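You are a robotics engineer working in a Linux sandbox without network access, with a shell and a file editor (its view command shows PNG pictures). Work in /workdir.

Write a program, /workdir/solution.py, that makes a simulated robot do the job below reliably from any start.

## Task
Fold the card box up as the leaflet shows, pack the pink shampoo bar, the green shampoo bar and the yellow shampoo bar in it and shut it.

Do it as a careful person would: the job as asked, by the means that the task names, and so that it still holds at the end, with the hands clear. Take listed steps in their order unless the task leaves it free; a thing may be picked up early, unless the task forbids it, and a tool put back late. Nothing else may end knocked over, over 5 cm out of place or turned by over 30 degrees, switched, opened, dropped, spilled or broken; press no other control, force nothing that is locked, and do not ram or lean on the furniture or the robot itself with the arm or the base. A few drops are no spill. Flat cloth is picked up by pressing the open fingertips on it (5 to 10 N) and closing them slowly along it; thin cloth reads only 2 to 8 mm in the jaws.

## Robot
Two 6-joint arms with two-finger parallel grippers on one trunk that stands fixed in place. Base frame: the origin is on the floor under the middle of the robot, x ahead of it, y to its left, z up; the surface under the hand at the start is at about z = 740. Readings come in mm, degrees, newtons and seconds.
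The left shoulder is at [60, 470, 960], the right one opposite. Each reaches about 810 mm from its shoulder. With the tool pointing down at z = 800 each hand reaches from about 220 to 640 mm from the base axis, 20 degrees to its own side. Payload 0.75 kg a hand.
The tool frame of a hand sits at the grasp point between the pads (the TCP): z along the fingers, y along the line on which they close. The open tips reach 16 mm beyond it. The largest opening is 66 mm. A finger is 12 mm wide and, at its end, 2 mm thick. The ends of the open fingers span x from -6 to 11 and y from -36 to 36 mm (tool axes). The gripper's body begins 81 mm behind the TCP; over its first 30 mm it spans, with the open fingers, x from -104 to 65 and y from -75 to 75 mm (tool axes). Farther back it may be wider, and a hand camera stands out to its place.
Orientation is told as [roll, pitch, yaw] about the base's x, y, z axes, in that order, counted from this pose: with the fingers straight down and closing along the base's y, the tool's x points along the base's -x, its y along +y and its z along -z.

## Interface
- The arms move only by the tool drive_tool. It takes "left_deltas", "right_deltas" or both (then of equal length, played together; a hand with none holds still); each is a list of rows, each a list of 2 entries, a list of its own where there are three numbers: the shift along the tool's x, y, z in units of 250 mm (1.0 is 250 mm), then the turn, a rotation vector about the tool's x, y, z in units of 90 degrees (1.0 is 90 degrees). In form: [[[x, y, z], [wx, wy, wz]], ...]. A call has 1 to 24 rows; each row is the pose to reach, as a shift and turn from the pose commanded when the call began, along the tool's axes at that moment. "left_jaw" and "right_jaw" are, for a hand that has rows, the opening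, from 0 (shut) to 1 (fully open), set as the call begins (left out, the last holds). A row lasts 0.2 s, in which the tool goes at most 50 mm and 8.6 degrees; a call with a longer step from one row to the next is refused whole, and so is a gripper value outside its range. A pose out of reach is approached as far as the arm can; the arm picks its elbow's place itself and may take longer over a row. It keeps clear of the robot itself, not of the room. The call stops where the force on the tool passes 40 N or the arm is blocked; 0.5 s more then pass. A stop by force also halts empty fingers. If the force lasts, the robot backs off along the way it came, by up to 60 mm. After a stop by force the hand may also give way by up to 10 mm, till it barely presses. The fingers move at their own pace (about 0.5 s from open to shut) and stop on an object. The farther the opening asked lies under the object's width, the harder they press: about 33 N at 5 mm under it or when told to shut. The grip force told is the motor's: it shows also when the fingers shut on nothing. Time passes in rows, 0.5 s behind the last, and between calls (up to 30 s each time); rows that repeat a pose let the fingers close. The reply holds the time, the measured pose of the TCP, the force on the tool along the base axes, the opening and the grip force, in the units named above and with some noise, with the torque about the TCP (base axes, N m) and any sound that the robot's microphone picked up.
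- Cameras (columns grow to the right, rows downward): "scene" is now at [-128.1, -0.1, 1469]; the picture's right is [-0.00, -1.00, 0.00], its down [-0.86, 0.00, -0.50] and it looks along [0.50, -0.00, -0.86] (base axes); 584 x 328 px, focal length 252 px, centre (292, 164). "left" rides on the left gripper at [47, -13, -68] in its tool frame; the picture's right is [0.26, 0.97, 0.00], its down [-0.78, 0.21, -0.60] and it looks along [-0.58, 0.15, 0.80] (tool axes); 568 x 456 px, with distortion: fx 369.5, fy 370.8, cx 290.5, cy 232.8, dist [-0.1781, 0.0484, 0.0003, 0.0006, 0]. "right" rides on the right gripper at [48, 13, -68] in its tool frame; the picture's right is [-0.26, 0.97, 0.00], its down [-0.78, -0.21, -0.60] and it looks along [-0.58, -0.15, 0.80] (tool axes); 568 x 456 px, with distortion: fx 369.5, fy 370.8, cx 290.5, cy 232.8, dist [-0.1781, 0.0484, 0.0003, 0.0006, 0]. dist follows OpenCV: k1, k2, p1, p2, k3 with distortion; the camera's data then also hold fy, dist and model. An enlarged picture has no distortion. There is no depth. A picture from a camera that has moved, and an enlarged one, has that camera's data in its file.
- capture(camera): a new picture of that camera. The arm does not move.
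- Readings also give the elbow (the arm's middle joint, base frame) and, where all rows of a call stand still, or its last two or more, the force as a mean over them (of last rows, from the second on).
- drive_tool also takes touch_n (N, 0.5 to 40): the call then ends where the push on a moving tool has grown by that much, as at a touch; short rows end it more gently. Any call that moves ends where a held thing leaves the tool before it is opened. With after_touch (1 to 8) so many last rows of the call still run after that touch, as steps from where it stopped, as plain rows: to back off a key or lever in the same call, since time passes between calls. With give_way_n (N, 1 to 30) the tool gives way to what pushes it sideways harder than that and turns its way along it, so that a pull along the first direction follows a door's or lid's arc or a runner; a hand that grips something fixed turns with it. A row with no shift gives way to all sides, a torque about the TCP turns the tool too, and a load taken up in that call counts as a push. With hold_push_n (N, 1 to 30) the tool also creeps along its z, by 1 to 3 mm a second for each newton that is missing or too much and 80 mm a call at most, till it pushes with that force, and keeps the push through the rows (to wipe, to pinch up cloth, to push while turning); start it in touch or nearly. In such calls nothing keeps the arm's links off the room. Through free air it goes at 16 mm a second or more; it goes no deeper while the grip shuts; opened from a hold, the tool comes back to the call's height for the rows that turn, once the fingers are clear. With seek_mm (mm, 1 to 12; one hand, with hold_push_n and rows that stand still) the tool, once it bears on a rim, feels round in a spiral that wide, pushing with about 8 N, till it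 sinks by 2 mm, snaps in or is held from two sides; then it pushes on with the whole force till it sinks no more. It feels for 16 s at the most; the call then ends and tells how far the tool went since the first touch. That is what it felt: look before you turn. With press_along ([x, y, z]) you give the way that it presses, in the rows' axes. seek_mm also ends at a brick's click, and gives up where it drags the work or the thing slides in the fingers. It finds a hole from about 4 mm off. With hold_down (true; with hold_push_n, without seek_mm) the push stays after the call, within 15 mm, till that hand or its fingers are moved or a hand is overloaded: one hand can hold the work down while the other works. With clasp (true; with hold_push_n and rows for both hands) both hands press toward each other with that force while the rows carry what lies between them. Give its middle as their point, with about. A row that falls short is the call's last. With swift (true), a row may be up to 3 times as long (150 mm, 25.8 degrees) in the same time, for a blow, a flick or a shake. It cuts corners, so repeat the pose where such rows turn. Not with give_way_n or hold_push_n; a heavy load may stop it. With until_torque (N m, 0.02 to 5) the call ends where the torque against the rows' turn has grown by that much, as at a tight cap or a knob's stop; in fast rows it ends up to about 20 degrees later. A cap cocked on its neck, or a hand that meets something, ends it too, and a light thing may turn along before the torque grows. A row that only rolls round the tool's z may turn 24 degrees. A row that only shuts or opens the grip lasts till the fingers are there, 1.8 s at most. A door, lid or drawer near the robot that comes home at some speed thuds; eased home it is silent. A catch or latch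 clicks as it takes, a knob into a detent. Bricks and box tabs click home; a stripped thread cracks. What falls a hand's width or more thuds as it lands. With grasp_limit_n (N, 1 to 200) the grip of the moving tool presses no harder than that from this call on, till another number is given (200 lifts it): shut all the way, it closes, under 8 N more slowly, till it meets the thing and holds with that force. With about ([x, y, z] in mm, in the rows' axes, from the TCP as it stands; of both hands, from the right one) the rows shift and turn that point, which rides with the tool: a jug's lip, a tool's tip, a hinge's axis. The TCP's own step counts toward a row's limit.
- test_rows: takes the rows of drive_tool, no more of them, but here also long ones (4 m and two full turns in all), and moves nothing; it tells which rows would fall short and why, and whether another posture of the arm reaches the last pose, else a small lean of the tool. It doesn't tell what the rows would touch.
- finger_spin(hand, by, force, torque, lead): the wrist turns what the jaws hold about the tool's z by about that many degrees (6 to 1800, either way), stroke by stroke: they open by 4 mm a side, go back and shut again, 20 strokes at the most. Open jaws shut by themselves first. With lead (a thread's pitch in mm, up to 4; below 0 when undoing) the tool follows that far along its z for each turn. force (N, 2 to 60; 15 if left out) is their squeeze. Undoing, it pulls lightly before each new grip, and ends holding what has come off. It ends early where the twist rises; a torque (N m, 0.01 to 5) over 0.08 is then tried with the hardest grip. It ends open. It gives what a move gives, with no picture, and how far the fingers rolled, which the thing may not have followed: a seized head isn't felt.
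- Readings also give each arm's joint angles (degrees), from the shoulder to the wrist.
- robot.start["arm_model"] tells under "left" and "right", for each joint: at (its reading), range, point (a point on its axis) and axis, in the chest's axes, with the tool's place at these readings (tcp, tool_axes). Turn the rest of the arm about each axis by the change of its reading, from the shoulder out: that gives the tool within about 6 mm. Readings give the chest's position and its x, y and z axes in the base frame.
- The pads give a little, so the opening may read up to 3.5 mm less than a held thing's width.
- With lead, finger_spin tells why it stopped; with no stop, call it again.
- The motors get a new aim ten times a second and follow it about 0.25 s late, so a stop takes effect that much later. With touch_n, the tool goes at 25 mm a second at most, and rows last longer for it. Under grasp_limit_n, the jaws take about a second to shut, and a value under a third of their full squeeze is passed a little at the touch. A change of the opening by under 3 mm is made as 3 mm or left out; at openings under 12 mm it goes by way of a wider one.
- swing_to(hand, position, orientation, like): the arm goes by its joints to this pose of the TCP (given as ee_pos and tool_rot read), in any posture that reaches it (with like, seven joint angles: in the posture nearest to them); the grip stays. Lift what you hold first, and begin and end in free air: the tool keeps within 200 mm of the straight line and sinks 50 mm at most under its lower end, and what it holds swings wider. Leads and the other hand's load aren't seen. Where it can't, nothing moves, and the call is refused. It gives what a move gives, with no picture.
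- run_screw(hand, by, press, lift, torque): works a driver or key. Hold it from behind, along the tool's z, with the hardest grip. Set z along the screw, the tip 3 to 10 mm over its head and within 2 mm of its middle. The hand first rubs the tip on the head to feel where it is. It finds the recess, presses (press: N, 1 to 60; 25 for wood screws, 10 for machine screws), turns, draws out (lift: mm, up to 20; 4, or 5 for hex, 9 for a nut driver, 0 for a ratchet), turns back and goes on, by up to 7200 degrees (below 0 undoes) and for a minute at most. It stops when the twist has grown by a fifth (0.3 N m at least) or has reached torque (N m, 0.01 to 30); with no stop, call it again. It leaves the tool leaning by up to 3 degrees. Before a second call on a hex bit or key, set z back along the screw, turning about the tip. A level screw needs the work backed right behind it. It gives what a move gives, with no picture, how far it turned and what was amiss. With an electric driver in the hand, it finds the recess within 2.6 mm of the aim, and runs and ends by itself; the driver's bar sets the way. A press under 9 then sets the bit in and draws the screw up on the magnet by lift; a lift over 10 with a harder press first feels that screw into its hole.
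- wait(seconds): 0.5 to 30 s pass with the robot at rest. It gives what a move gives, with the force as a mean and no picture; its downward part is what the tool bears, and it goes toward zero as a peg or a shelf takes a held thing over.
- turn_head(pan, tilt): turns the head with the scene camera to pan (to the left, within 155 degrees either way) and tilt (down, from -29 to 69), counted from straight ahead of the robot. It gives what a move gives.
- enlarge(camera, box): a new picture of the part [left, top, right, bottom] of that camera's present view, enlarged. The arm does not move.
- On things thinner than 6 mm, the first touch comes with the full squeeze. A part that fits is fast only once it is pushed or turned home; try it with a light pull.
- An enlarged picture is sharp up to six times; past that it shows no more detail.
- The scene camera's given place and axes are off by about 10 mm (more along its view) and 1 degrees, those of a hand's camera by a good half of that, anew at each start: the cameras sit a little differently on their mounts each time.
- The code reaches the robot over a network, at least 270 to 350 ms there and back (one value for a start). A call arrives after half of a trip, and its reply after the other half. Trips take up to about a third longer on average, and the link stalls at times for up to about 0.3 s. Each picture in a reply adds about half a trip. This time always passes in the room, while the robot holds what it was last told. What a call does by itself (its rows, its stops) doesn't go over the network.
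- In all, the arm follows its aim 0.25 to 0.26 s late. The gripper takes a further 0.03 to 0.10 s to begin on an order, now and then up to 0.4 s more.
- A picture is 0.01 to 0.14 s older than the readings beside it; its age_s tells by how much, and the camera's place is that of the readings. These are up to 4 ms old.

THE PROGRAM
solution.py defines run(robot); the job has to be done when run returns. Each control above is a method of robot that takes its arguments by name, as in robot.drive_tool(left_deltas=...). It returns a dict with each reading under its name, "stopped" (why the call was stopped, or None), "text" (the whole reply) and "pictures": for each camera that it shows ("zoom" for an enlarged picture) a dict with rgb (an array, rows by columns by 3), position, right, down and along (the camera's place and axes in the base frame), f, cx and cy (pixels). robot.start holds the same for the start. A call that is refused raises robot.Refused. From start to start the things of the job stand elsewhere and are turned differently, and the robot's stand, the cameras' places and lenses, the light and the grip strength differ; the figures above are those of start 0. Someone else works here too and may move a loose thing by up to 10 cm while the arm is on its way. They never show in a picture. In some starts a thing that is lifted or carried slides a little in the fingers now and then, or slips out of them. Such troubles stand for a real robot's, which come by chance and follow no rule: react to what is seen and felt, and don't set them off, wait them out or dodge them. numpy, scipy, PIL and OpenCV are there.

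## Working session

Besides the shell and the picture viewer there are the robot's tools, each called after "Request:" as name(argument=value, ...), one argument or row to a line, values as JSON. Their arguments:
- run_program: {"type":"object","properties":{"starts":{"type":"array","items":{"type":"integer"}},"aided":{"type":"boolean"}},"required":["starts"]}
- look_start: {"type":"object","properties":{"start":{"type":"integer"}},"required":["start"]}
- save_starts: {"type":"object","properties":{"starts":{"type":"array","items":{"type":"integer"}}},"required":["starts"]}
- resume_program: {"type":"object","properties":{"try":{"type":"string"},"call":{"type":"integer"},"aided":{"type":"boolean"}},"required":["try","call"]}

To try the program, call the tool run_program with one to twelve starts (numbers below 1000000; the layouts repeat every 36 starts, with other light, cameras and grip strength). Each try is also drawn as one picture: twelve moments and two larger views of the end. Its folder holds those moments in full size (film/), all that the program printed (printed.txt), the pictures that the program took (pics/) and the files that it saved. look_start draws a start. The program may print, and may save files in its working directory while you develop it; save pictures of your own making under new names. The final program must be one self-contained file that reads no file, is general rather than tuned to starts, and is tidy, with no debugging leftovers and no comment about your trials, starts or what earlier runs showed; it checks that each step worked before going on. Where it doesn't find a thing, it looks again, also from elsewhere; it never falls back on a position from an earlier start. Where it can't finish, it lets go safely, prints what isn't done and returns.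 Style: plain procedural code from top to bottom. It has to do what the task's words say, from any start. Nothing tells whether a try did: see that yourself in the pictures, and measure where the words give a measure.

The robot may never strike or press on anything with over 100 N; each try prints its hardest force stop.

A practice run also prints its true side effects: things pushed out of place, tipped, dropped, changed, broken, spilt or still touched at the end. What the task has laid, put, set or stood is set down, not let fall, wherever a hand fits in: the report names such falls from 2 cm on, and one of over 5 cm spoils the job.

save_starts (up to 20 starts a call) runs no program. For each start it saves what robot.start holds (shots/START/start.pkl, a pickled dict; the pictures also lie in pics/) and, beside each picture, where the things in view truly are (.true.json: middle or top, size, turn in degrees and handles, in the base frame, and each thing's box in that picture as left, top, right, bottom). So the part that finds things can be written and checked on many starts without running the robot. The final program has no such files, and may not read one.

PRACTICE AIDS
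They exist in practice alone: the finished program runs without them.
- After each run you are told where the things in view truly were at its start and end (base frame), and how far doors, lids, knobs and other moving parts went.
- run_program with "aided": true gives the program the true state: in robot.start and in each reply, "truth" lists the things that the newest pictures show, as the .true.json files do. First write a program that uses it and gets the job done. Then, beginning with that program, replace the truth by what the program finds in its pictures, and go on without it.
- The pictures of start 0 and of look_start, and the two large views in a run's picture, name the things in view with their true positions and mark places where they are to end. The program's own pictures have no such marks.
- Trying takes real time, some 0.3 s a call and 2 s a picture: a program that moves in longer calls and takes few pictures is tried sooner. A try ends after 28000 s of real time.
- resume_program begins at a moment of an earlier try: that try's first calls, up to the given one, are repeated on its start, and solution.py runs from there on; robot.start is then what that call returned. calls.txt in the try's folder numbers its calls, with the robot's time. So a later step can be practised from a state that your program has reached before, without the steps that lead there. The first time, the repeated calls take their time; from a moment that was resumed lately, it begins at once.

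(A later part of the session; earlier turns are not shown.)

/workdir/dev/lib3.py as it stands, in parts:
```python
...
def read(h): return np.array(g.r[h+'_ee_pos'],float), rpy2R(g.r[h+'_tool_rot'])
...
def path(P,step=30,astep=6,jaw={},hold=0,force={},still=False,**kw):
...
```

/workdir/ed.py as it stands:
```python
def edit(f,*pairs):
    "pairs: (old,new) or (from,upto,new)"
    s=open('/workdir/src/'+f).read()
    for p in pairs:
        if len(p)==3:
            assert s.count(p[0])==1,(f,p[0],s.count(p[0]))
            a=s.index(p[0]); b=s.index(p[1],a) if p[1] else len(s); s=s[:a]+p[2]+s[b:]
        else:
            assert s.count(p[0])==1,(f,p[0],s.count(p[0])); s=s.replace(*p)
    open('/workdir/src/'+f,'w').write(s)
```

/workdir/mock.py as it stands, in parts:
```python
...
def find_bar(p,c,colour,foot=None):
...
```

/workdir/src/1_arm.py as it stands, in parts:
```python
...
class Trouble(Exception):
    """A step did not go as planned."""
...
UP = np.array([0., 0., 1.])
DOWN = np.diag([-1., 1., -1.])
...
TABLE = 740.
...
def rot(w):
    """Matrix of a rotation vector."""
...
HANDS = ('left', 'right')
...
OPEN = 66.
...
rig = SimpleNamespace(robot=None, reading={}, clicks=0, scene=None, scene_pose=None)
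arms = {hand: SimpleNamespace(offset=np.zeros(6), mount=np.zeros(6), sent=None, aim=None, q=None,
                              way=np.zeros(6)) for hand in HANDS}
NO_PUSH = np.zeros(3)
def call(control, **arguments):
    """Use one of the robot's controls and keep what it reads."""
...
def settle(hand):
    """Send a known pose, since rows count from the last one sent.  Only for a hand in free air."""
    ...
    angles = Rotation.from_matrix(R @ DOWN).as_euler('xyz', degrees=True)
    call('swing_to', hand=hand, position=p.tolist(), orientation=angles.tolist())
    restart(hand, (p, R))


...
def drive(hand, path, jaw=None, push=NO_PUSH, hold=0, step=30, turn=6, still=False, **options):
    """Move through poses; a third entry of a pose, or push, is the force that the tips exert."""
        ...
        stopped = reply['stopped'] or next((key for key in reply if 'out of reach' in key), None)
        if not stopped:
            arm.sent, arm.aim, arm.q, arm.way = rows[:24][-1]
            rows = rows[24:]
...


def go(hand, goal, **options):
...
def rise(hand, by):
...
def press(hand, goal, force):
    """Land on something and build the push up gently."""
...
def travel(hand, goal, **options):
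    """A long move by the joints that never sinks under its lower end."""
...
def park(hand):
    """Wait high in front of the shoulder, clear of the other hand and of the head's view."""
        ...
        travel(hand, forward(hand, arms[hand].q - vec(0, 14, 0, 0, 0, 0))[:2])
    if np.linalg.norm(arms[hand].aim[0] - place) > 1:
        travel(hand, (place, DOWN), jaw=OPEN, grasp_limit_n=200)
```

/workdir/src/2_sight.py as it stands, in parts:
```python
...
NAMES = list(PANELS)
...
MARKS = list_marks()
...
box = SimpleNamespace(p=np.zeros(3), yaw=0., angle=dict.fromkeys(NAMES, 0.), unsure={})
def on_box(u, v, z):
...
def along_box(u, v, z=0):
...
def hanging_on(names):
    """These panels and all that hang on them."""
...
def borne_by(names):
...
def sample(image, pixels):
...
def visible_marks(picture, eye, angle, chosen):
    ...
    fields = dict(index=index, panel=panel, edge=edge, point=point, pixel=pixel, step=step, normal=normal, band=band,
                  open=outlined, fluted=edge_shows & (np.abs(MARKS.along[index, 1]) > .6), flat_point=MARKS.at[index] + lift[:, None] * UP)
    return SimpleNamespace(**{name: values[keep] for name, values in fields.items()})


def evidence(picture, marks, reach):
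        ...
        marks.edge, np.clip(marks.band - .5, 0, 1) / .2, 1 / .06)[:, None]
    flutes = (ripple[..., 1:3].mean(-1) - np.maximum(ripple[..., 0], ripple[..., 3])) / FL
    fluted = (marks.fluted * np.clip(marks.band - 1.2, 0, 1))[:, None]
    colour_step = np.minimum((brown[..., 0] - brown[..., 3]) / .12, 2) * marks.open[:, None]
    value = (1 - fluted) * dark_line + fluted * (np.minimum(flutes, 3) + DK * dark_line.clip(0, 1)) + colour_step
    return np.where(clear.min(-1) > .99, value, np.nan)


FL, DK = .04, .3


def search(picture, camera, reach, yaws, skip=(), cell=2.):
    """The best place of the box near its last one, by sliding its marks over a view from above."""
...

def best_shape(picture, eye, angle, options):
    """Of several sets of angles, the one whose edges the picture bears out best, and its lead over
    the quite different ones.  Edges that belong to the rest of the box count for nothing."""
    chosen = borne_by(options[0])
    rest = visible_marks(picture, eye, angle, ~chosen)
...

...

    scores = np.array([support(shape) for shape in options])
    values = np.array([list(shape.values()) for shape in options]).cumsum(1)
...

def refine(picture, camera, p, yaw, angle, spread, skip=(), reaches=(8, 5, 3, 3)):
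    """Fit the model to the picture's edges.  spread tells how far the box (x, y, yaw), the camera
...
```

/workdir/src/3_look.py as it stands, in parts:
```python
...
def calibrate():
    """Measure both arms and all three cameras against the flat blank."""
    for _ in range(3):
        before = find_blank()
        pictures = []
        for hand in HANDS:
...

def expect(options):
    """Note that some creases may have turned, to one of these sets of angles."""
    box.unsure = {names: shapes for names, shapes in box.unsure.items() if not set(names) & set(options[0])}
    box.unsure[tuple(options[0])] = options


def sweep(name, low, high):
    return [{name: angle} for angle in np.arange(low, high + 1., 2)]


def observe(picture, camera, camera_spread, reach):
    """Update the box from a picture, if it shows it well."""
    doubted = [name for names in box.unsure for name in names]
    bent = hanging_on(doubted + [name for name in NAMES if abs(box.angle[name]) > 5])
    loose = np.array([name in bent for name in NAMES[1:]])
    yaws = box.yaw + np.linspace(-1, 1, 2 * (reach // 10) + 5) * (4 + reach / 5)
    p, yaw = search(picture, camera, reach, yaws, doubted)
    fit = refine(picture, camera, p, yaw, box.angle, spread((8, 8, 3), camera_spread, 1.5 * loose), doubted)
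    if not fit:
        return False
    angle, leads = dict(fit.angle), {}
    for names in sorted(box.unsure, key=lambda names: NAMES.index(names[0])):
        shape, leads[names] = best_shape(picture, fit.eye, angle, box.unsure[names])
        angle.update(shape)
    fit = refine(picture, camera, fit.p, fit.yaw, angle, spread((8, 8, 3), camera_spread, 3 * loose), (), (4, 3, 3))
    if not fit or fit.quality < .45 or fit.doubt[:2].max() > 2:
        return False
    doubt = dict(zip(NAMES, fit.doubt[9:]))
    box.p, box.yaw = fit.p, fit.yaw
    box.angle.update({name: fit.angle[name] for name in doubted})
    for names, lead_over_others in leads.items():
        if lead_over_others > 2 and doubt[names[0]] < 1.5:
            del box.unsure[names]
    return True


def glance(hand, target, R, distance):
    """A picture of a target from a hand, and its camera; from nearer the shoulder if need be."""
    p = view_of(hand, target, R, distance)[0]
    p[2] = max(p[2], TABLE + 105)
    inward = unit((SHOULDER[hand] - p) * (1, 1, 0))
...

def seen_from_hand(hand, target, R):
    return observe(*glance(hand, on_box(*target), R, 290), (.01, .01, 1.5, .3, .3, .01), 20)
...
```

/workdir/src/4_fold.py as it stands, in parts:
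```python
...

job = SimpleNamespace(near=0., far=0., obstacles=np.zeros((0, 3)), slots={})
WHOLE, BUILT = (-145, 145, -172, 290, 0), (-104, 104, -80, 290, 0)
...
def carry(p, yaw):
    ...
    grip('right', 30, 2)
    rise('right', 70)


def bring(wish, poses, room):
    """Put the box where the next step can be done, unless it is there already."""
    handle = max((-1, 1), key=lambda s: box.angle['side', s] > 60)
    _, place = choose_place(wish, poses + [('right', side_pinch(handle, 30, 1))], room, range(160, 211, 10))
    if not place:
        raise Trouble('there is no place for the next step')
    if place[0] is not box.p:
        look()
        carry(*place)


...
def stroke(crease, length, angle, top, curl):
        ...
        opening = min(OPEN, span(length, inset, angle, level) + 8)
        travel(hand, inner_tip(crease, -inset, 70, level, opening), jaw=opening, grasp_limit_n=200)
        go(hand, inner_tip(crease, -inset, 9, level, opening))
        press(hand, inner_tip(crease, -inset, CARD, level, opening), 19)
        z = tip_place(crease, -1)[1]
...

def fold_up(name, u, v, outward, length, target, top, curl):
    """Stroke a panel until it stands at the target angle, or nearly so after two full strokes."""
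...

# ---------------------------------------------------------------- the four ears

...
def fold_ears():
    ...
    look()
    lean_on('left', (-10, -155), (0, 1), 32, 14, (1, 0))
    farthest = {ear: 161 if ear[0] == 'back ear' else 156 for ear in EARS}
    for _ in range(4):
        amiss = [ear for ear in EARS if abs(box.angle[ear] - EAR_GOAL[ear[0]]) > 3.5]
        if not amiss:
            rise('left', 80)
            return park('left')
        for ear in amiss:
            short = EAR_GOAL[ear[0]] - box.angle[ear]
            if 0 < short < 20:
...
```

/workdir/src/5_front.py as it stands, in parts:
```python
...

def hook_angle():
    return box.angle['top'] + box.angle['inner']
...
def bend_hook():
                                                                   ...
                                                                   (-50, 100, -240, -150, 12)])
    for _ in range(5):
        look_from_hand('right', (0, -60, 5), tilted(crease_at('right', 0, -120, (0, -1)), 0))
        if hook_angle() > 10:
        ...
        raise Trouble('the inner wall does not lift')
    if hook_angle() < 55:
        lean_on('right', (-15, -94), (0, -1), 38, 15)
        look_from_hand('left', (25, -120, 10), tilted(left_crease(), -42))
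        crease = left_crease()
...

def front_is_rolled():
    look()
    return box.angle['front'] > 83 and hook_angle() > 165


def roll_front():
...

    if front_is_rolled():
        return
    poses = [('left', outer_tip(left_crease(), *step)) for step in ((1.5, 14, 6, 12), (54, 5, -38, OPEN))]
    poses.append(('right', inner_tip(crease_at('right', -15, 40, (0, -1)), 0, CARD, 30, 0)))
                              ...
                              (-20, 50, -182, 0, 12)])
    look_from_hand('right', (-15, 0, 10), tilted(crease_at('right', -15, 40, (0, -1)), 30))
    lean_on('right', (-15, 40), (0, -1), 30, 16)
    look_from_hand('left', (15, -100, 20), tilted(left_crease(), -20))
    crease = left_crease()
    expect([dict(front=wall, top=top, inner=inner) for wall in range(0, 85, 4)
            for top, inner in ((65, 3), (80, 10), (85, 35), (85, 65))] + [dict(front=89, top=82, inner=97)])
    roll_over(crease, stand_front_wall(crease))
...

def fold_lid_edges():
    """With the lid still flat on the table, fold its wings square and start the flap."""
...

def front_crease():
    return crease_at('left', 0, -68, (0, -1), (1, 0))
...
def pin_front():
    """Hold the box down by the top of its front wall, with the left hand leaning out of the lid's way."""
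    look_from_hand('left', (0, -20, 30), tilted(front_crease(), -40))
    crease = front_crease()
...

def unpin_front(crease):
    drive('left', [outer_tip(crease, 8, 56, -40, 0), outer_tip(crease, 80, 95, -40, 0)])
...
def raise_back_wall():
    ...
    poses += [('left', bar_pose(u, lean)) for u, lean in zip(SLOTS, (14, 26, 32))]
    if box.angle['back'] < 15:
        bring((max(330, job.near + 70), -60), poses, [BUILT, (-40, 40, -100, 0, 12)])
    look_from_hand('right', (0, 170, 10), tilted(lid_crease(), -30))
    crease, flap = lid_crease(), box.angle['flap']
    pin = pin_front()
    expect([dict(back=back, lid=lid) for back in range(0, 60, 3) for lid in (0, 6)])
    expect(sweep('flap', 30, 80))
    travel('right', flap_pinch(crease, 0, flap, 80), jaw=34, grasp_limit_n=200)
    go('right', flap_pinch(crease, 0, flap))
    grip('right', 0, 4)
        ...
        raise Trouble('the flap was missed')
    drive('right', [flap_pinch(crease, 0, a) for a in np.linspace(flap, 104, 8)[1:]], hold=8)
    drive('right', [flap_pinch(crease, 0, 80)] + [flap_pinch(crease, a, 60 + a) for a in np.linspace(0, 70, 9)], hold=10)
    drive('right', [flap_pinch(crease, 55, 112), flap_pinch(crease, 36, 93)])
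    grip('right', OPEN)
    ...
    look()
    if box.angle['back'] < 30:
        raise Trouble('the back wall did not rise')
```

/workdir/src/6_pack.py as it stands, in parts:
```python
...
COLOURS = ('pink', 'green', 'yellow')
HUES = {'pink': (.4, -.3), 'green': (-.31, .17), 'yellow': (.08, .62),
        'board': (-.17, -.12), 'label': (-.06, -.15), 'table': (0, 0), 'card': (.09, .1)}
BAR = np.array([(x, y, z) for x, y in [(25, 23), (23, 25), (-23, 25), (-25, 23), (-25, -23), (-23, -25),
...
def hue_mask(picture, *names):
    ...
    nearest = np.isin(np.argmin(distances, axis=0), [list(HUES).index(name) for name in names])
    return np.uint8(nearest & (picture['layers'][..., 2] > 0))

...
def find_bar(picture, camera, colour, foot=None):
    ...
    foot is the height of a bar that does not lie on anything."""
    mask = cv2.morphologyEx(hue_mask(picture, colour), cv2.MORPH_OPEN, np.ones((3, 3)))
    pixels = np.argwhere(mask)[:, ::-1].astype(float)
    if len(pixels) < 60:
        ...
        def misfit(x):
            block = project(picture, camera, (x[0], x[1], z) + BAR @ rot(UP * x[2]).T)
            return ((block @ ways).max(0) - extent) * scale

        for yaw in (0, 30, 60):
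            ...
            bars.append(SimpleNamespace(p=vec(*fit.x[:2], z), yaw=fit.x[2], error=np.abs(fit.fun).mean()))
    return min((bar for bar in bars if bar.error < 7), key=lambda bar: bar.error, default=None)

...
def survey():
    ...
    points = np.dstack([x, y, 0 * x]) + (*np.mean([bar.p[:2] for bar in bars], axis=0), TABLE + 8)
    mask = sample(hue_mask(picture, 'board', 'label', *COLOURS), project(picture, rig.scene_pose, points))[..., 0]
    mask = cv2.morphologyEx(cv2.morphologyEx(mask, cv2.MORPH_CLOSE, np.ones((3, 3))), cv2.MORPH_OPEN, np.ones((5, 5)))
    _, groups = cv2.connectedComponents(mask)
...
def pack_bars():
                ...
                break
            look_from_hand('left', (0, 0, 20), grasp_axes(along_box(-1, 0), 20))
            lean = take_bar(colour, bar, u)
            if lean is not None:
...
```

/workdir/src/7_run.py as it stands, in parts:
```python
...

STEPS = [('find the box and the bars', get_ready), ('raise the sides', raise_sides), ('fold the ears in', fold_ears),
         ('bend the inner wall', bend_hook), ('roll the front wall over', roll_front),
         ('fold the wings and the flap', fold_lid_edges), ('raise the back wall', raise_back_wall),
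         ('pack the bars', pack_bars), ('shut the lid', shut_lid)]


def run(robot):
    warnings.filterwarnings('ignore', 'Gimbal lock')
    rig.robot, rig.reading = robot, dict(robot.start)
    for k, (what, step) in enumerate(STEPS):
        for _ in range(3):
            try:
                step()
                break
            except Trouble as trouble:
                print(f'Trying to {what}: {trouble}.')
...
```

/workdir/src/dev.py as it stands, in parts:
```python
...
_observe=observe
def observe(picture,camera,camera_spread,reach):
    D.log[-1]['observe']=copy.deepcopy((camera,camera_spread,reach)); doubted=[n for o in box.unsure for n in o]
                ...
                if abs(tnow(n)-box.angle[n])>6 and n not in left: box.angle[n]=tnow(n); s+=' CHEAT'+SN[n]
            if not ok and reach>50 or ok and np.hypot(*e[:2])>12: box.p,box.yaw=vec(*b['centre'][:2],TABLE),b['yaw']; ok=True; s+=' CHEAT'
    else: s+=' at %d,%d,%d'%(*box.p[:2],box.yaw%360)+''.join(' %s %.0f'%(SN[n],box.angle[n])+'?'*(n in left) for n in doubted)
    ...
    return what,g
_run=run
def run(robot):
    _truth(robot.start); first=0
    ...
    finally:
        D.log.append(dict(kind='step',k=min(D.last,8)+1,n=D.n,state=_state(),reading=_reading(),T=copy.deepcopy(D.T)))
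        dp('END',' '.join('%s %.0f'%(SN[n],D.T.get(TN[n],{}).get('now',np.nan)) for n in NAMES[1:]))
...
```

```bash
cd /workdir; export OMP_NUM_THREADS=1 OPENBLAS_NUM_THREADS=1; cat > e1.py <<'E'
from ed import edit
edit('1_arm.py',
("""arms = {hand: SimpleNamespace(offset=np.zeros(6), mount=np.zeros(6), sent=None, aim=None, q=None,
                              way=np.zeros(6)) for hand in HANDS}""",
"""arms = {hand: SimpleNamespace(offset=np.zeros(6), mount=np.zeros(6), sent=None, aim=None, q=None,
                              way=np.zeros(6), stopped=False) for hand in HANDS}"""),
("""    call('swing_to', hand=hand, position=p.tolist(), orientation=angles.tolist())
""","""    call('swing_to', hand=hand, position=p.tolist(), orientation=angles.tolist())
    arms[hand].stopped = False
"""),
("""        if not stopped:
            arm.sent""","""        arm.stopped |= bool(stopped)
        if not stopped:
            arm.sent"""),
("""    if np.linalg.norm(arms[hand].aim[0] - place) > 1:
        travel(hand, (place, DOWN), jaw=OPEN, grasp_limit_n=200)
""","""    if np.linalg.norm(arms[hand].aim[0] - place) > 30:
        travel(hand, (place, DOWN), jaw=OPEN, grasp_limit_n=200)
    if arms[hand].stopped:
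        settle(hand)
"""))
edit('2_sight.py',
("np.maximum(ripple[..., 0], ripple[..., 3])) / FL","np.maximum(ripple[..., 0], ripple[..., 3])) / .04"),
("+ DK * dark_line","+ .3 * dark_line"),
("FL, DK = .04, .3\n\n\n",""),
("""                  open=outlined, fluted=edge_shows & (np.abs(MARKS.along[index, 1]) > .6), flat_point=""","""                  open=outlined, fluted=edge_shows & (np.abs(MARKS.along[index, 1]) > .6),
                  flat_point="""),
('def best_shape(','    chosen = borne_by(options[0])','''def supports(picture, eye, angle, options):
    """How well the picture bears out the edges of each of several sets of angles.  Edges that belong
    to the rest of the box count for nothing."""
'''),
("    scores = np.array([support(shape)","def refine(","    return np.array([support(shape) for shape in options])\n\n\n"))
edit('3_look.py',
("def expect(","def glance(",'''def expect(options):
    """Note that some creases may have turned, to one of these sets of angles."""
    box.unsure = {names: guess for names, guess in box.unsure.items() if not set(names) & set(options[0])}
    box.unsure[tuple(options[0])] = SimpleNamespace(options=options, scores=0, doubt=np.inf)


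def sweep(name, low, high):
    return [{name: angle} for angle in np.arange(low, high + 1., 2)]


def doubted():
    return [name for names in box.unsure for name in names]


def observe(picture, camera, p, yaw, place_spread, camera_spread):
    """Update the box from a picture, if it shows it well.  What several pictures show of a doubted
    crease adds up, and its angle is taken from the one that shows it best."""
    bent = hanging_on(doubted() + [name for name in NAMES if abs(box.angle[name]) > 5])
    loose = np.array([name in bent for name in NAMES[1:]])
    fit = refine(picture, camera, p, yaw, box.angle, spread(place_spread, camera_spread, 1.5 * loose), doubted())
    if not fit:
        return False
    angle, scores = dict(fit.angle), {}
    for names, guess in sorted(box.unsure.items(), key=lambda item: NAMES.index(item[0][0])):
        scores[names] = guess.scores + supports(picture, fit.eye, angle, guess.options)
        angle.update(guess.options[scores[names].argmax()])
    fit = refine(picture, camera, fit.p, fit.yaw, angle, spread(place_spread, camera_spread, 3 * loose), (), (4, 3, 3))
    if not fit or fit.quality < .45 or fit.doubt[:2].max() > 2:
        return False
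    box.p, box.yaw = fit.p, fit.yaw
    for names, guess in list(box.unsure.items()):
        doubt, guess.scores = fit.doubt[9 + NAMES.index(names[0])], scores[names]
        if doubt < guess.doubt or abs(angle[names[0]] - box.angle[names[0]]) > 8:
            box.angle.update({name: fit.angle[name] for name in names})
            guess.doubt = doubt
        totals = np.array([list(shape.values()) for shape in guess.options]).cumsum(1)[:, [0, -1]]
        rivals = np.abs(totals - totals[guess.scores.argmax()]).max(1) > 14
        if guess.scores.max() > guess.scores[rivals].max(initial=0) + 2 and guess.doubt < 1.2:
            del box.unsure[names]
    return True


'''),
("def seen_from_hand(",None,'''def seen_from_head(reach):
    picture = scene_picture(corners(box.p, box.yaw), reach)
    yaws = box.yaw + np.linspace(-1, 1, 2 * (reach // 10) + 5) * (4 + reach / 5)
    p, yaw = search(picture, rig.scene_pose, reach, yaws, doubted())
    return observe(picture, rig.scene_pose, p, yaw, (8, 8, 3), (.5, .5, .5, .02, .02, .02))


def seen_from_hand(hand, target, R):
    return observe(*glance(hand, on_box(*target), R, 270), box.p, box.yaw, (2.5, 2.5, 1), (.01, .01, 1.5, .3, .3, .01))


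def look(*views):
    """Find the box from the head, farther afield if it is not where it was.  Creases that the head
    cannot make out are looked at with the right hand: from these views first, then from others."""
    park('right')
    if not (seen_from_head(20) or seen_from_head(130)):
        raise Trouble('the box is not seen as it should be')
    for target, R in views or [((0, 0, 20), rot(UP * turn) @ DOWN) for turn in (90, 10)]:
        if box.unsure:
            seen_from_hand('right', target, R)
    box.unsure = {}
    park('right')
'''))
edit('4_fold.py',
("job = SimpleNamespace(near=0., far=0., obstacles=np.zeros((0, 3)), slots={})","job = SimpleNamespace(near=0., far=0., obstacles=np.zeros((0, 3)), first_side=0, slots={})"),
("""    if place[0] is not box.p:
        look()
        carry(*place)
""","""    if place[0] is not box.p:
        carry(*place)
        look()
"""),
("""    handle = max(""","""    look()
    handle = max("""),
("""        travel(hand, inner_tip(crease, -inset, 70, level, opening), jaw=opening, grasp_limit_n=200)
        go(hand, inner_tip(crease, -inset, 9, level, opening))
""","""        travel(hand, inner_tip(crease, -inset, 70, level, OPEN), jaw=OPEN, grasp_limit_n=200)
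        go(hand, inner_tip(crease, -inset, 9, level, OPEN))
        if opening < OPEN:
            go(hand, inner_tip(crease, -inset, 9, level, opening), jaw=opening, hold=1)
"""),
("def fold_up(","# ---------------------------------------------------------------- the four ears",'''def look_at_crease(u, v, outward):
    R = tilted(crease_at('right', u, v, outward), 0)
    look(*[((u + outward[0] * x, v + outward[1] * x, 15), rot(UP * turn) @ R) for x, turn in ((10, 0), (30, 20))])


def fold_up(name, u, v, outward, length, target, top, curl):
    """Stroke a panel until it stands at the target angle, or nearly so after several full strokes."""
    full = 0
    for _ in range(10):
        angle = box.angle[name]
        if angle >= target - 1.5 * full:
            return
        full += angle > target - 10
        expect(sweep(name, max(-2, angle - 16), min(108, angle + 70)))
        for ear in hanging_on([name]) - {name}:
            if angle > 30:
                expect(sweep(ear, -14, 0))
        stroke(crease_at('right', u, v, outward), length, angle, top, curl)
        look_at_crease(u, v, outward)
    raise Trouble(f'the panel stays at {box.angle[name]:.0f} degrees')


def side_poses(s):
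    return stroke_poses(96.5 * s, 0, (s, 0), 45, 42)


def raise_side(s):
    fold_up(('side', s), 96.5 * s, 0, (s, 0), 45, 86.5, 42, 5)


def raise_first_side():
    """Slide the blank to where one of its sides can be raised, and raise that."""
    look()
    plans = []
    for s in (1, -1):
        cost, place = choose_place((340, -200), side_poses(s), [WHOLE], [box.yaw])
        plans.append((cost + 50 * (along_box(s, 0)[0] < 0) - 3 * box.angle['side', s], s, place))
    _, job.first_side, place = min(plans, key=lambda plan: plan[0])
    if not place:
        raise Trouble('there is no place to begin')
    if place[0] is not box.p:
        drag(place[0])
        look()
    raise_side(job.first_side)


def raise_other_side():
    """With the first side as a handle, turn the blank square for the other."""
    bring((375, -215), side_poses(-job.first_side), [WHOLE])
    raise_side(-job.first_side)


'''),
("""    look()
    lean_on('left', (-10, -155)""","""    lean_on('left', (-10, -155)"""),
("""            rise('left', 80)
            return park('left')
""","""            rise('left', 80)
            park('left')
            return
"""))
edit('5_front.py',
("    for _ in range(5):\n        look_from_hand(","    if hook_angle() < 55:\n        lean_on",'''    for _ in range(7):
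        if hook_angle() > 8.5:
            break
        expect(sweep('top', -2, 50))
        stroke(crease_at('right', 0, -120, (0, -1)), 45, hook_angle(), 30, 0)
        look_at_crease(0, -120, (0, -1))
    else:
        raise Trouble('the inner wall does not lift')
'''),
("look_from_hand('left', (25, -120, 10)","seen_from_hand('left', (25, -120, 10)"),
("""        rise('right', 70)
        look()
""","""        rise('right', 70)
        look_at_crease(0, -120, (0, -1))
"""),
("""    look_from_hand('right', (-15, 0, 10), tilted(crease_at('right', -15, 40, (0, -1)), 30))
""",""),
("look_from_hand('left', (15, -100, 20)","seen_from_hand('left', (15, -100, 20)"),
("def fold_lid_edges():","def front_crease",'''def fold_wing(s):
    """With the lid still flat on the table, fold one of its wings square."""
    bring((390 + 20 * s, -115 + 25 * s), stroke_poses(92.3 * s, 196, (s, 0), 35.7, 36), [BUILT])
    fold_up(('wing', s), 92.3 * s, 196, (s, 0), 35.7, 87, 36, 4)


def lift_flap():
    """Lift the flap just enough to take it by its faces; it has to keep its spring."""
    bring((385, -110), stroke_poses(0, 249.6, (0, 1), 36.7, 30), [BUILT])
    fold_up('flap', 0, 249.6, (0, 1), 36.7, 37, 30, 0)


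'''),
("    look_from_hand('left', (0, -20, 30)","def unpin_front",'''    seen_from_hand('left', (0, -40, 30), tilted(front_crease(), -40))
    crease = front_crease()
    travel('left', outer_tip(crease, 0, 110, -46, 9), jaw=9, grasp_limit_n=200)
    go('left', outer_tip(crease, 0, 55, -46, 9), step=15)
    press('left', outer_tip(crease, 0, 48, -46, 9), 12)
    if tip_place(crease, 1)[1] < 44:
        raise Trouble('the top of the front wall was missed')
    return crease


'''),
("""    if box.angle['back'] < 15:
        bring((max(330, job.near + 70), -60), poses, [BUILT, (-40, 40, -100, 0, 12)])
    look_from_hand('right', (0, 170, 10), tilted(lid_crease(), -30))
    crease, flap = lid_crease(), box.angle['flap']
    pin = pin_front()
""","""    bring((max(330, job.near + 70), -60), poses, [BUILT, (-40, 40, -100, 0, 12)])
    crease, flap = lid_crease(), box.angle['flap']
    pin = pin_front()
"""))
edit('6_pack.py',
("'yellow': (.08, .62),","'yellow': (.04, .57),"),
("'card': (.09, .1)}","'card': (.09, .1), 'shaded card': (.16, .34)}"),
("""    return np.uint8(nearest & (picture['layers'][..., 2] > 0))""","""    light = picture['layers'][..., 0]
    return np.uint8(nearest & (light > np.percentile(light, 80) - 1.5))"""),
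("""    mask = sample(hue_mask(picture, 'board', 'label', *COLOURS), project(picture, rig.scene_pose, points))[..., 0]
""","""    mask = hue_mask(picture, 'board', 'label', *COLOURS) & (picture['layers'][..., 2] > 0)
    mask = sample(mask, project(picture, rig.scene_pose, points))[..., 0]
"""),
("""            return ((block @ ways).max(0) - extent) * scale
""","""            beyond = ((block @ ways).max(0) - extent) * scale
            return np.where(beyond > 0, beyond / 2, beyond)
"""),
("bar.error < 7","bar.error < 4"),
("""            look_from_hand('left', (0, 0, 20), grasp_axes(along_box(-1, 0), 20))
""",""))
edit('7_run.py',
("STEPS = [","def run(",'''STEPS = [('find the box and the bars', get_ready),
         ('raise one side', raise_first_side),
         ('raise the other side', raise_other_side),
         ('fold the ears in', fold_ears),
         ('bend the inner wall', bend_hook),
         ('roll the front wall over', roll_front),
         ('fold the far wing', lambda: fold_wing(-1)),
         ('fold the near wing', lambda: fold_wing(1)),
         ('lift the flap', lift_flap),
         ('raise the back wall', raise_back_wall),
         ('pack the bars', pack_bars),
         ('shut the lid', shut_lid)]


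'''),
("""        for _ in range(3):
            try:
                step()""","""        for _ in range(4):
            try:
                step()"""))
edit('dev.py',
("def observe(picture,camera,camera_spread,reach):","    s='OBS","""def observe(picture,*a):
    D.log[-1]['observe']=copy.deepcopy(a); doubted=[n for o in box.unsure for n in o]
    ok=_observe(picture,*a); b=D.T.get('card box'); left=[n for o in box.unsure for n in o]
"""),
("            if not ok and reach>50 or ok and","            if ok and"),
("k=min(D.last,8)+1","k=min(D.last,len(_S)-1)+1"),
("_run=run\n","_run=run; _S=list(STEPS)\n"))
E
python3 e1.py; sed -i 's/STEP (\\d)/STEP (\\d+)/; s/\[0,9\]/[0,19]/' dbg.py; grep -n look_from_hand src/*.py; cat mock.py
```

```text
"kinematic dry run of the whole job on the 36 layouts"
import vt,traceback
from vt import *
G=vt.__dict__; S=SimpleNamespace()
def things(s):
    T={}; B=[]
    for c in ('scene','left','right'):
        for t in json.load(open(f'shots/{s}/pics/000_{c}.true.json'))['things']:
            if t['name']=='shampoo bar':
                if not any(np.allclose(t['centre'],b['centre'],atol=2) for b in B): B.append(t)
            else: T[t['name']]=t
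    return T,B
def call(control,**a):
    for h in HANDS:
        if h+'_jaw' in a: S.w[h]=a[h+'_jaw']*OPEN
        if h+'_deltas' in a: S.t+=.2*len(a[h+'_deltas'])
    S.t+=.9; return {'stopped':None}
_plan=plan_rows
def plan_rows(hand,*a):
    rows=_plan(hand,*a); q0=arms[hand].q
    for _,(p,R),q,_ in rows:
        body=p+np.array([(0,75,-96),(0,-75,-96),(65,0,-81),(-65,0,-81)])@R.T
        if not np.all((body[:,0]>180)|(body[:,2]>850)): S.warn.add('plate@'+S.step)
        if np.abs(q-q0).max()>35: S.warn.add('jump%d@'%np.abs(q-q0).argmax()+S.step)
        q0=q
        hull=p+np.array([(x,y,z) for x in(-104,65) for y in(-75,75) for z in(-81,-111)]+[(0,0,16)])@R.T
        d=(hull-S.leaf[0])@S.leaf[1]
        if ((np.abs(d[:,0])<150)&(d[:,1]>(hull[:,2]-740)*.65)&(hull[:,2]<740+190)).any(): S.warn.add('leaflet@'+S.step)
    return rows
def width(h): return S.w[h] if S.w[h]>0 else S.hold
def observe(*a):
    for names,o in box.unsure.items():
        n=names[0]
        if n=='front': box.angle.update(o[-1])
        elif n=='back': box.angle.update(o[-2] if 'flap' in names else dict(back=37,lid=0))
        elif n=='top': box.angle[n]=68 if o[-1][n]>60 else 14
        elif n=='flap': box.angle[n]=55
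        elif n[0] in('side','wing'): a=box.angle[n]; box.angle[n]=18 if a<6 else 42 if a<30 else 88
    box.unsure={}; return True
_stroke=stroke
def stroke(c,length,angle,top,curl):
    S.hold=span(length,56-length if angle<6 else min(31,62-turned(angle,length,-1.5)[0]),angle,1); _stroke(c,length,angle,top,curl); S.hold=2
def find_bar(p,c,colour,foot=None):
    return SimpleNamespace(p=fingertip('left')-HOLD*UP,yaw=0) if foot else S.bars[colour]
_place=place_bar; _take=take_bar
def take_bar(*a): S.hold=50; return _take(*a)
def place_bar(colour,u,lean): _place(colour,u,lean); S.bars[colour].p=on_box(u,0,3); S.hold=2; S.out.append('l%d'%lean)
_choose=choose_place
def choose_place(wish,poses,room,yaws):
    v,pl=_choose(wish,poses,room,yaws)
    if pl and len(yaws)>1:
        i=intrusion(*pl,room); S.out.append(('.' if pl[0] is box.p else '%d,%d,%d'%(*pl[0][:2],pl[1]-180))+('!%d'%i if i>1 else ''))
    return v,pl
_drag=drag
def drag(p): S.out.append('drag %d,%d'%tuple(p[:2])); _drag(p)
G.update(call=call,plan_rows=plan_rows,width=width,observe=observe,stroke=stroke,find_bar=find_bar,place_bar=place_bar,take_bar=take_bar,choose_place=choose_place,drag=drag,
  read_joints=lambda h:arms[h].q,scene_picture=lambda *a:None,look_now=lambda h:(None,None))
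for s in (map(int,sys.argv[1:]) if sys.argv[1:] else range(36)):
    T,B=things(s); b=T['card box']; S.w=dict(left=66,right=66); S.hold=2; S.t=0; S.warn=set(); S.out=[]; S.step=''
    box.p,box.yaw,box.angle,box.unsure=vec(*b['centre'][:2],TABLE),b['yaw']%360,dict.fromkeys(NAMES,0.),{}
    for h in HANDS:
        a=arms[h]; a.aim=a.sent=(SHOULDER[h]+(250,0,70),DOWN); a.q=inverse(h,*a.aim)
    S.bars={c:SimpleNamespace(p=vec(*t['centre'][:2],748),yaw=t['yaw']) for c,t in zip(COLOURS,B)}
    P=np.array([t['centre'] for t in B]); d=T.get('drying board') or dict(centre=P.mean(0),yaw=heading(P[0]-P[2])+90,size=things(0)[0]['drying board']['size']); y,x=np.mgrid[-d['size'][1]/2:d['size'][1]/2+1:6,-d['size'][0]/2:d['size'][0]/2+1:6]
    job.obstacles=np.vstack([np.c_[x.ravel(),y.ravel(),0*x.ravel()]@rot(UP*d['yaw']).T+(*d['centre'][:2],748)]+[k.p+BAR[1::2]@rot(UP*k.yaw).T+8*UP for k in S.bars.values()]); job.slots={}
    x=corners(box.p,box.yaw)[:,0]; job.near,job.far=x.min(),max(512,x.max()+12)
    lf=T.get('box leaflet'); S.leaf=(vec(lf['centre'][0]-60,lf['centre'][1],0) if lf else vec(9e3,0,0),np.array([[0,1,0],[1,0,0],[0,0,1.]]))
    start='%d,%d,%d near %d far %d'%(*box.p[:2],box.yaw-180,job.near,job.far)
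    try:
        for k,(what,step) in list(enumerate(STEPS))[1:]:
            S.step=str(k); S.out.append('|'); step()
        r='OK'
    except Trouble as e:
        r='FAIL %s %s'%(e,[f.name for f in traceback.extract_tb(e.__traceback__)[1:]])
    print(s,start,' '.join(S.out),r,*sorted(S.warn),flush=True)
```

```bash
cd /workdir; export OMP_NUM_THREADS=1 OPENBLAS_NUM_THREADS=1; cat > e1.py <<'E'
from ed import edit
edit('5_front.py',
("""def front_is_rolled():
    look()
""","""def front_is_rolled():
    if rig.clicks >= 2:
        expect([ROLLED])
    look()
"""),
("def hook_angle():","ROLLED = dict(front=89, top=82, inner=97)\n\n\ndef hook_angle():"),
("+ [dict(front=89, top=82, inner=97)])","+ [ROLLED])"),
("    if front_is_rolled():\n        return\n","    if box.unsure and front_is_rolled():\n        return\n"),
("""    crease, flap = lid_crease(), box.angle['flap']
    pin = pin_front()
    expect([dict(back=back, lid=lid) for back in range(0, 60, 3) for lid in (0, 6)])
""","""    back, flap = box.angle['back'], box.angle['back'] + box.angle['flap']
    if back > 28:
        return
    pin, crease = pin_front(), lid_crease()
    expect([dict(back=angle, lid=lid) for angle in range(0, 60, 3) for lid in (0, 6)])
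"""),
("flap_pinch(crease, 0, flap, 80)","flap_pinch(crease, back, flap, 80)"),
("go('right', flap_pinch(crease, 0, flap))","go('right', flap_pinch(crease, back, flap))"),
("    drive('right', [flap_pinch(crease, 0, a) for a","    drive('right', [flap_pinch(crease, 55, 112)","""    drive('right', [flap_pinch(crease, back, a) for a in np.linspace(flap, back + 104, 8)[1:]], hold=8)
    go('right', flap_pinch(crease, back, back + 80))
    drive('right', [flap_pinch(crease, a, 60 + a) for a in np.linspace(back, 70, 9)], hold=10)
"""),
("    if box.angle['back'] < 30:","    if box.angle['back'] + box.angle['lid'] < 28:"))
E
python3 e1.py; python3 - <<'E'
s=open('/workdir/mock.py').read()
s=s.replace("for names,o in box.unsure.items():\n        n=names[0]","for names,o in box.unsure.items():\n        n=names[0]; o=o.options").replace("scene_picture=lambda *a:None,","scene_picture=lambda *a:None,seen_from_head=observe,")
open('/workdir/mock.py','w').write(s)
E
time python3 mock.py 0 4 12 15 17 19 28 31; python3 b1.py 083_start12:740 083_start12:743 083_start12:725 083_start0:726 083_start22:677 083_start12:732; cat > b2.py <<'E'
"b2.py RUN: all bar searches against truth"
from vt import *
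for run in sorted(os.path.basename(r) for r in glob.glob(f'runs/{sys.argv[1]}*')):
    out=[]
    for e in runlog(run):
        if e['kind']=='pic' and 'find' in e:
            restore(e['state']); vars(job).update(e['state']['job']); q=picof(run,e)
            for camera,colour,foot in e['find']:
                b=find_bar(q,camera,colour,foot); s='%d%s%s'%(e['n'],e['cam'][0],colour[0])
                if b and e['bars']:
                    t=min(e['bars'],key=lambda t:np.linalg.norm(b.p-t['centre'])); s+=' %.0f,%.0f,%.0f e%.1f'%(*(b.p-t['centre'])[:2],(b.yaw-t['yaw']+45)%90-45,b.error)
                out.append(s)
    print(run,' | '.join(out[:32]))
E
python3 b2.py 083
```

```text
0 381,-84,2 near 237 far 536 | drag 340,-200 | 400,-220,0 | . | . | 350,-100,0 | . | 410,-90,0 | 380,-110,0 | 340,-60,0 | l0 l8 l24 | OK
4 409,-84,22 near 239 far 625 | drag 340,-200 | 400,-220,0 | . | . | 350,-100,0 | . | 410,-90,0 | 380,-110,0 | 340,-60,0 | l0 l8 l24 | OK
12 361,-182,156 near 189 far 583 | drag 340,-200 | 370,-220,0 | . | . | 350,-100,0 | . | 410,-90,0 | 380,-110,0 | 340,-60,0 | l0 l8 l24 | OK
15 452,-86,30 near 277 far 689 | drag 320,-140 | 440,-220,0 | 370,-220,0 | . | 350,-100,0 | . | 420,-90,0 | 380,-110,0 | 350,-60,0 | l0 l8 l28 | OK jump5@1
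17 323,-81,-170 near 157 far 512 | drag 340,-200 | 370,-220,0 | . | . | 350,-100,0 | . | 410,-90,0 | 380,-110,0 | 340,-60,0 | l0 l8 l24 | OK
19 419,-299,-2 near 275 far 574 | drag 340,-250 | 430,-250,0 | 350,-250,0 | 340,-250,0 | 320,-90,10!71 | 370,-160,-10 | 420,-160,0 | . | 340,-70,0!71 | l0 l12 l32 | OK jump5@5
28 438,-121,1 near 295 far 592 | drag 340,-200 | 450,-220,0 | 370,-220,0 | . | 350,-100,0 | . | 410,-90,10 | 380,-110,0 | 360,-60,0 | l0 l12 l32 | OK
31 314,-134,2 near 170 far 512 | drag 340,-200 | 390,-220,-10 | 370,-220,0 | . | 350,-100,0 | . | 410,-90,0 | 380,-110,0 | 340,-60,0 | l0 l12 FAIL the left hand does not reach [646. 116. 768.] ['pack_bars', 'take_bar', 'take_bar', 'go', 'drive', 'plan_rows', 'plan_rows']
083_start0 65zp 4,1,1 e0.8 | 65zg 2,2,2 e0.6 | 65zy 2,2,6 e1.6 | 707zp -3,-1,3 e1.1 | 708zg -5,-1,1 e0.7 | 709zy -4,-1,6 e1.8 | 710zy -4,-1,6 e1.7 | 716ly -2,-2,0 e0.7 | 719ly -4,-2,0 e0.5 | 726ly -6,1,-0 e0.2 | 733zy 1,-0,6 e2.4 | 735zg -5,-1,2 e0.7 | 741lg -4,-2,-0 e0.4 | 744lg -5,-2,1 e0.4 | 751lg -7,0,1 e0.3 | 758zg -2,-0,1 e1.7 | 760zp -4,-1,3 e1.1 | 766lp -3,-3,1 e0.5 | 769lp -6,-3,1 e0.6 | 776lp -8,-1,1 e0.6 | 783zp -2,-0,1 e0.8
083_start12 62zp 3,2,-3 e0.8 | 62zg 2,1,-0 e0.5 | 62zy 1,0,0 e1.6 | 706zp -4,-1,-4 e0.9 | 707zg -4,-1,-1 e0.6 | 708zy -4,-2,0 e1.6 | 709zy -4,-2,0 e1.7 | 715ly -5,-2,1 e0.8 | 718ly -4,-1,0 e0.5 | 725ly -3,-1,1 e0.3 | 732zy 2,-2,5 e2.4 | 734zg -4,-1,-1 e0.6 | 740lg -4,-1,-0 e0.5 | 743lg -4,-1,0 e0.3 | 747zg -4,-1,-1 e0.6 | 753lg -5,-1,0 e0.5 | 756lg -4,-1,0 e0.2 | 760zg -4,-1,-0 e0.5 | 766lg -4,-1,-0 e0.5 | 769lg -4,-1,0 e0.2 | 773zg -4,-1,-0 e0.5 | 779lg -4,-1,0 e0.5 | 782lg -4,-1,0 e0.3 | 786zg -4,-1,-1 e0.6 | 792lg -4,-1,0 e0.5 | 795lg -4,-1,0 e0.3 | 799zg -4,-1,-0 e0.5 | 805lg -4,-1,0 e0.5 | 808lg -4,-1,0 e0.3 |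 816zy 0,-1,3 e2.2 | 818zg -4,-1,-0 e0.5 | 824lg -5,-1,0 e0.5
083_start15 60zp 4,6,-1 e0.8 | 60zg 3,7,1 e0.7 | 60zy 6,8,6 e2.3
083_start22 65zp 14,3,0 e0.7 | 65zg 13,4,-1 e0.4 | 65zy 13,5,-2 e1.4 | 649zp 8,2,4 e0.8 | 650zg 7,1,0 e0.5 | 651zy 7,1,-2 e1.5 | 652zy 7,1,-2 e1.6 | 658ly 5,2,1 e0.7 | 661ly 5,3,2 e0.4 | 668ly | 675zy 14,-0,4 e2.4 | 677ly 7,-0,2 e1.3 | 680zg 7,2,-0 e0.5 | 686lg 5,2,1 e0.4 | 689lg 5,3,1 e0.4 | 696lg -2,2,-40 e2.1 | 703zg 9,1,1 e0.9 | 705zp 8,1,4 e0.9 | 711lp 9,-0,1 e0.3 | 714lp 7,2,2 e0.3 | 721lp 6,3,1 e0.4 | 728zp 14,1,2 e1.5
real	1m17.363s
user	1m17.117s
sys	0m0.046s
```

```bash
cd /workdir; export OMP_NUM_THREADS=1 OPENBLAS_NUM_THREADS=1; python3 b1.py 083_start22:668 083_start22:696 083_start22:675
```

```text
(no output)
```

View /workdir/m.png

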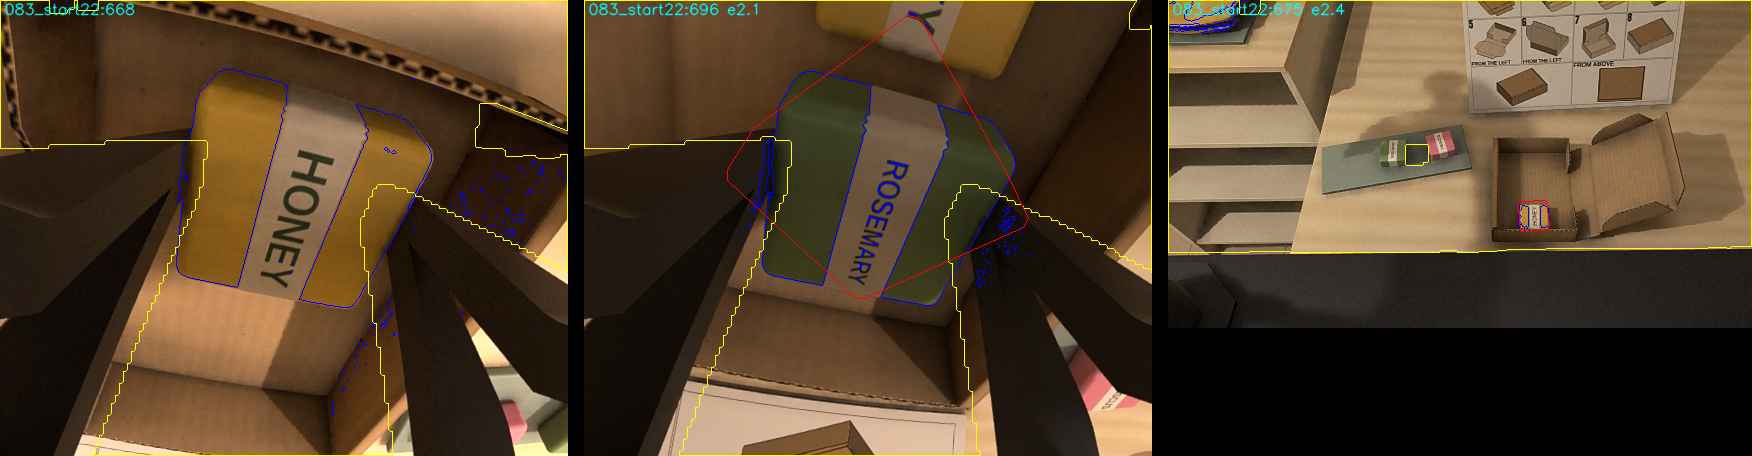

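```bash
cd /workdir; export OMP_NUM_THREADS=1 OPENBLAS_NUM_THREADS=1; cat > e1.py <<'E'
from ed import edit
edit('6_pack.py',
("""    mask = cv2.morphologyEx(hue_mask(picture, colour), cv2.MORPH_OPEN, np.ones((3, 3)))
""","""    speck = int(max(1, 1.2 * picture['f'] / (camera[0][2] - (foot or TABLE)))) * 2 + 1
    mask = cv2.morphologyEx(hue_mask(picture, colour), cv2.MORPH_OPEN, np.ones((speck, speck)))
"""))
E
python3 e1.py; python3 b2.py 083_start22;  python3 b2.py 083_start0; python3 - <<'E'
import json,glob,numpy as np
for s in range(36):
    T={};B=[]
    for c in ('scene','left','right'):
        for t in json.load(open(f'/workdir/shots/{s}/pics/000_{c}.true.json'))['things']:
            if t['name']=='shampoo bar':
                if not any(np.allclose(t['centre'],b['centre'],atol=2) for b in B): B.append(t)
            else: T[t['name']]=t
    d=T.get('drying board'); r=[np.hypot(b['centre'][0]-60,b['centre'][1]-470) for b in B]
    if max(r)>620 or min(b['centre'][1] for b in B)<110 or min(r)<300: print(s,d and (d['centre'][:2],d['yaw'],d['size']),[(*map(int,b['centre'][:2]),int(b['yaw']%90)) for b in B],np.round(r))
print(list(T))
E
```

```text
083_start22 65zp 14,3,0 e0.7 | 65zg 13,4,-1 e0.4 | 65zy 13,5,-2 e1.4 | 649zp 8,2,4 e0.8 | 650zg 7,1,0 e0.5 | 651zy 7,1,-2 e1.5 | 652zy 7,1,-2 e1.6 | 658ly 5,2,2 e0.7 | 661ly 5,3,2 e0.5 | 668ly 6,2,2 e0.2 | 675zy 14,-0,4 e2.4 | 677ly 7,-0,2 e1.3 | 680zg 7,2,-0 e0.5 | 686lg 5,2,1 e0.4 | 689lg 5,3,1 e0.4 | 696lg 6,2,1 e0.2 | 703zg 9,1,1 e0.9 | 705zp 8,1,4 e0.9 | 711lp 9,-0,2 e0.4 | 714lp 7,2,2 e0.3 | 721lp 6,3,1 e0.4 | 728zp 14,1,2 e1.5
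083_start0 65zp 4,1,1 e0.8 | 65zg 2,2,2 e0.6 | 65zy 2,2,6 e1.6 | 707zp -3,-1,3 e1.1 | 708zg -5,-1,1 e0.7 | 709zy -4,-1,6 e1.8 | 710zy -4,-1,6 e1.7 | 716ly -2,-2,0 e0.7 | 719ly -4,-2,0 e0.5 | 726ly -6,1,0 e0.2 | 733zy 1,-0,6 e2.4 | 735zg -5,-1,2 e0.7 | 741lg -4,-2,-0 e0.5 | 744lg -5,-2,1 e0.4 | 751lg -7,0,1 e0.3 | 758zg -2,-0,1 e1.7 | 760zp -4,-1,3 e1.1 | 766lp -3,-3,1 e0.5 | 769lp -6,-3,1 e0.6 | 776lp -8,-1,1 e0.6 | 783zp -2,-0,1 e0.8
1 ([411.0, 175.0], 148.0, [110.0, 280.0, 8.0]) [(459, 251, 64), (411, 175, 50), (363, 98, 61)] [455. 459. 480.]
5 ([428.0, 122.0], -68.0, [110.0, 280.0, 8.0]) [(344, 89, 28), (428, 122, 14), (511, 155, 25)] [475. 506. 550.]
7 ([561.0, 153.0], -1.0, [110.0, 280.0, 8.0]) [(560, 63, 5), (561, 153, 81), (562, 243, 2)] [645. 593. 551.]
8 ([386.0, 325.0], -108.0, [110.0, 280.0, 8.0]) [(300, 353, 78), (386, 325, 64), (471, 297, 75)] [267. 357. 446.]
9 ([420.0, 193.0], -11.0, [110.0, 280.0, 8.0]) [(404, 105, 85), (420, 193, 71), (437, 281, 82)] [502. 454. 422.]
19 ([395.0, 71.0], 14.0, [110.0, 280.0, 8.0]) [(418, -16, 20), (395, 71, 6), (373, 159, 17)] [604. 521. 441.]
20 ([428.0, 394.0], -97.0, [110.0, 280.0, 8.0]) [(339, 404, 0), (428, 394, 76), (517, 384, 87)] [287. 376. 465.]
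27 ([340.0, 348.0], 178.0, [110.0, 280.0, 8.0]) [(343, 438, 4), (340, 348, 80), (336, 258, 1)] [285. 305. 348.]
29 ([414.0, 156.0], 139.0, [110.0, 280.0, 8.0]) [(473, 224, 55), (414, 156, 41), (355, 88, 52)] [481. 473. 483.]
31 None [(480, 88, 16), (569, 104, 2), (657, 119, 13)] [568. 627. 693.]
32 ([445.0, 175.0], 17.0, [110.0, 280.0, 8.0]) [(471, 89, 23), (445, 175, 9), (418, 261, 20)] [560. 485. 415.]
33 ([548.0, 136.0], 96.0, [110.0, 280.0, 8.0]) [(638, 146, 12), (548, 136, 88), (459, 127, 9)] [663. 591. 526.]
['card box', 'card box inside', 'drying board', 'card box front wall', 'card box left side', 'card box wall top', 'card box left front ear', 'card box inner wall', 'card box back wall', 'card box left back ear', 'card box right side', 'card box right front ear', 'card box lid']
```

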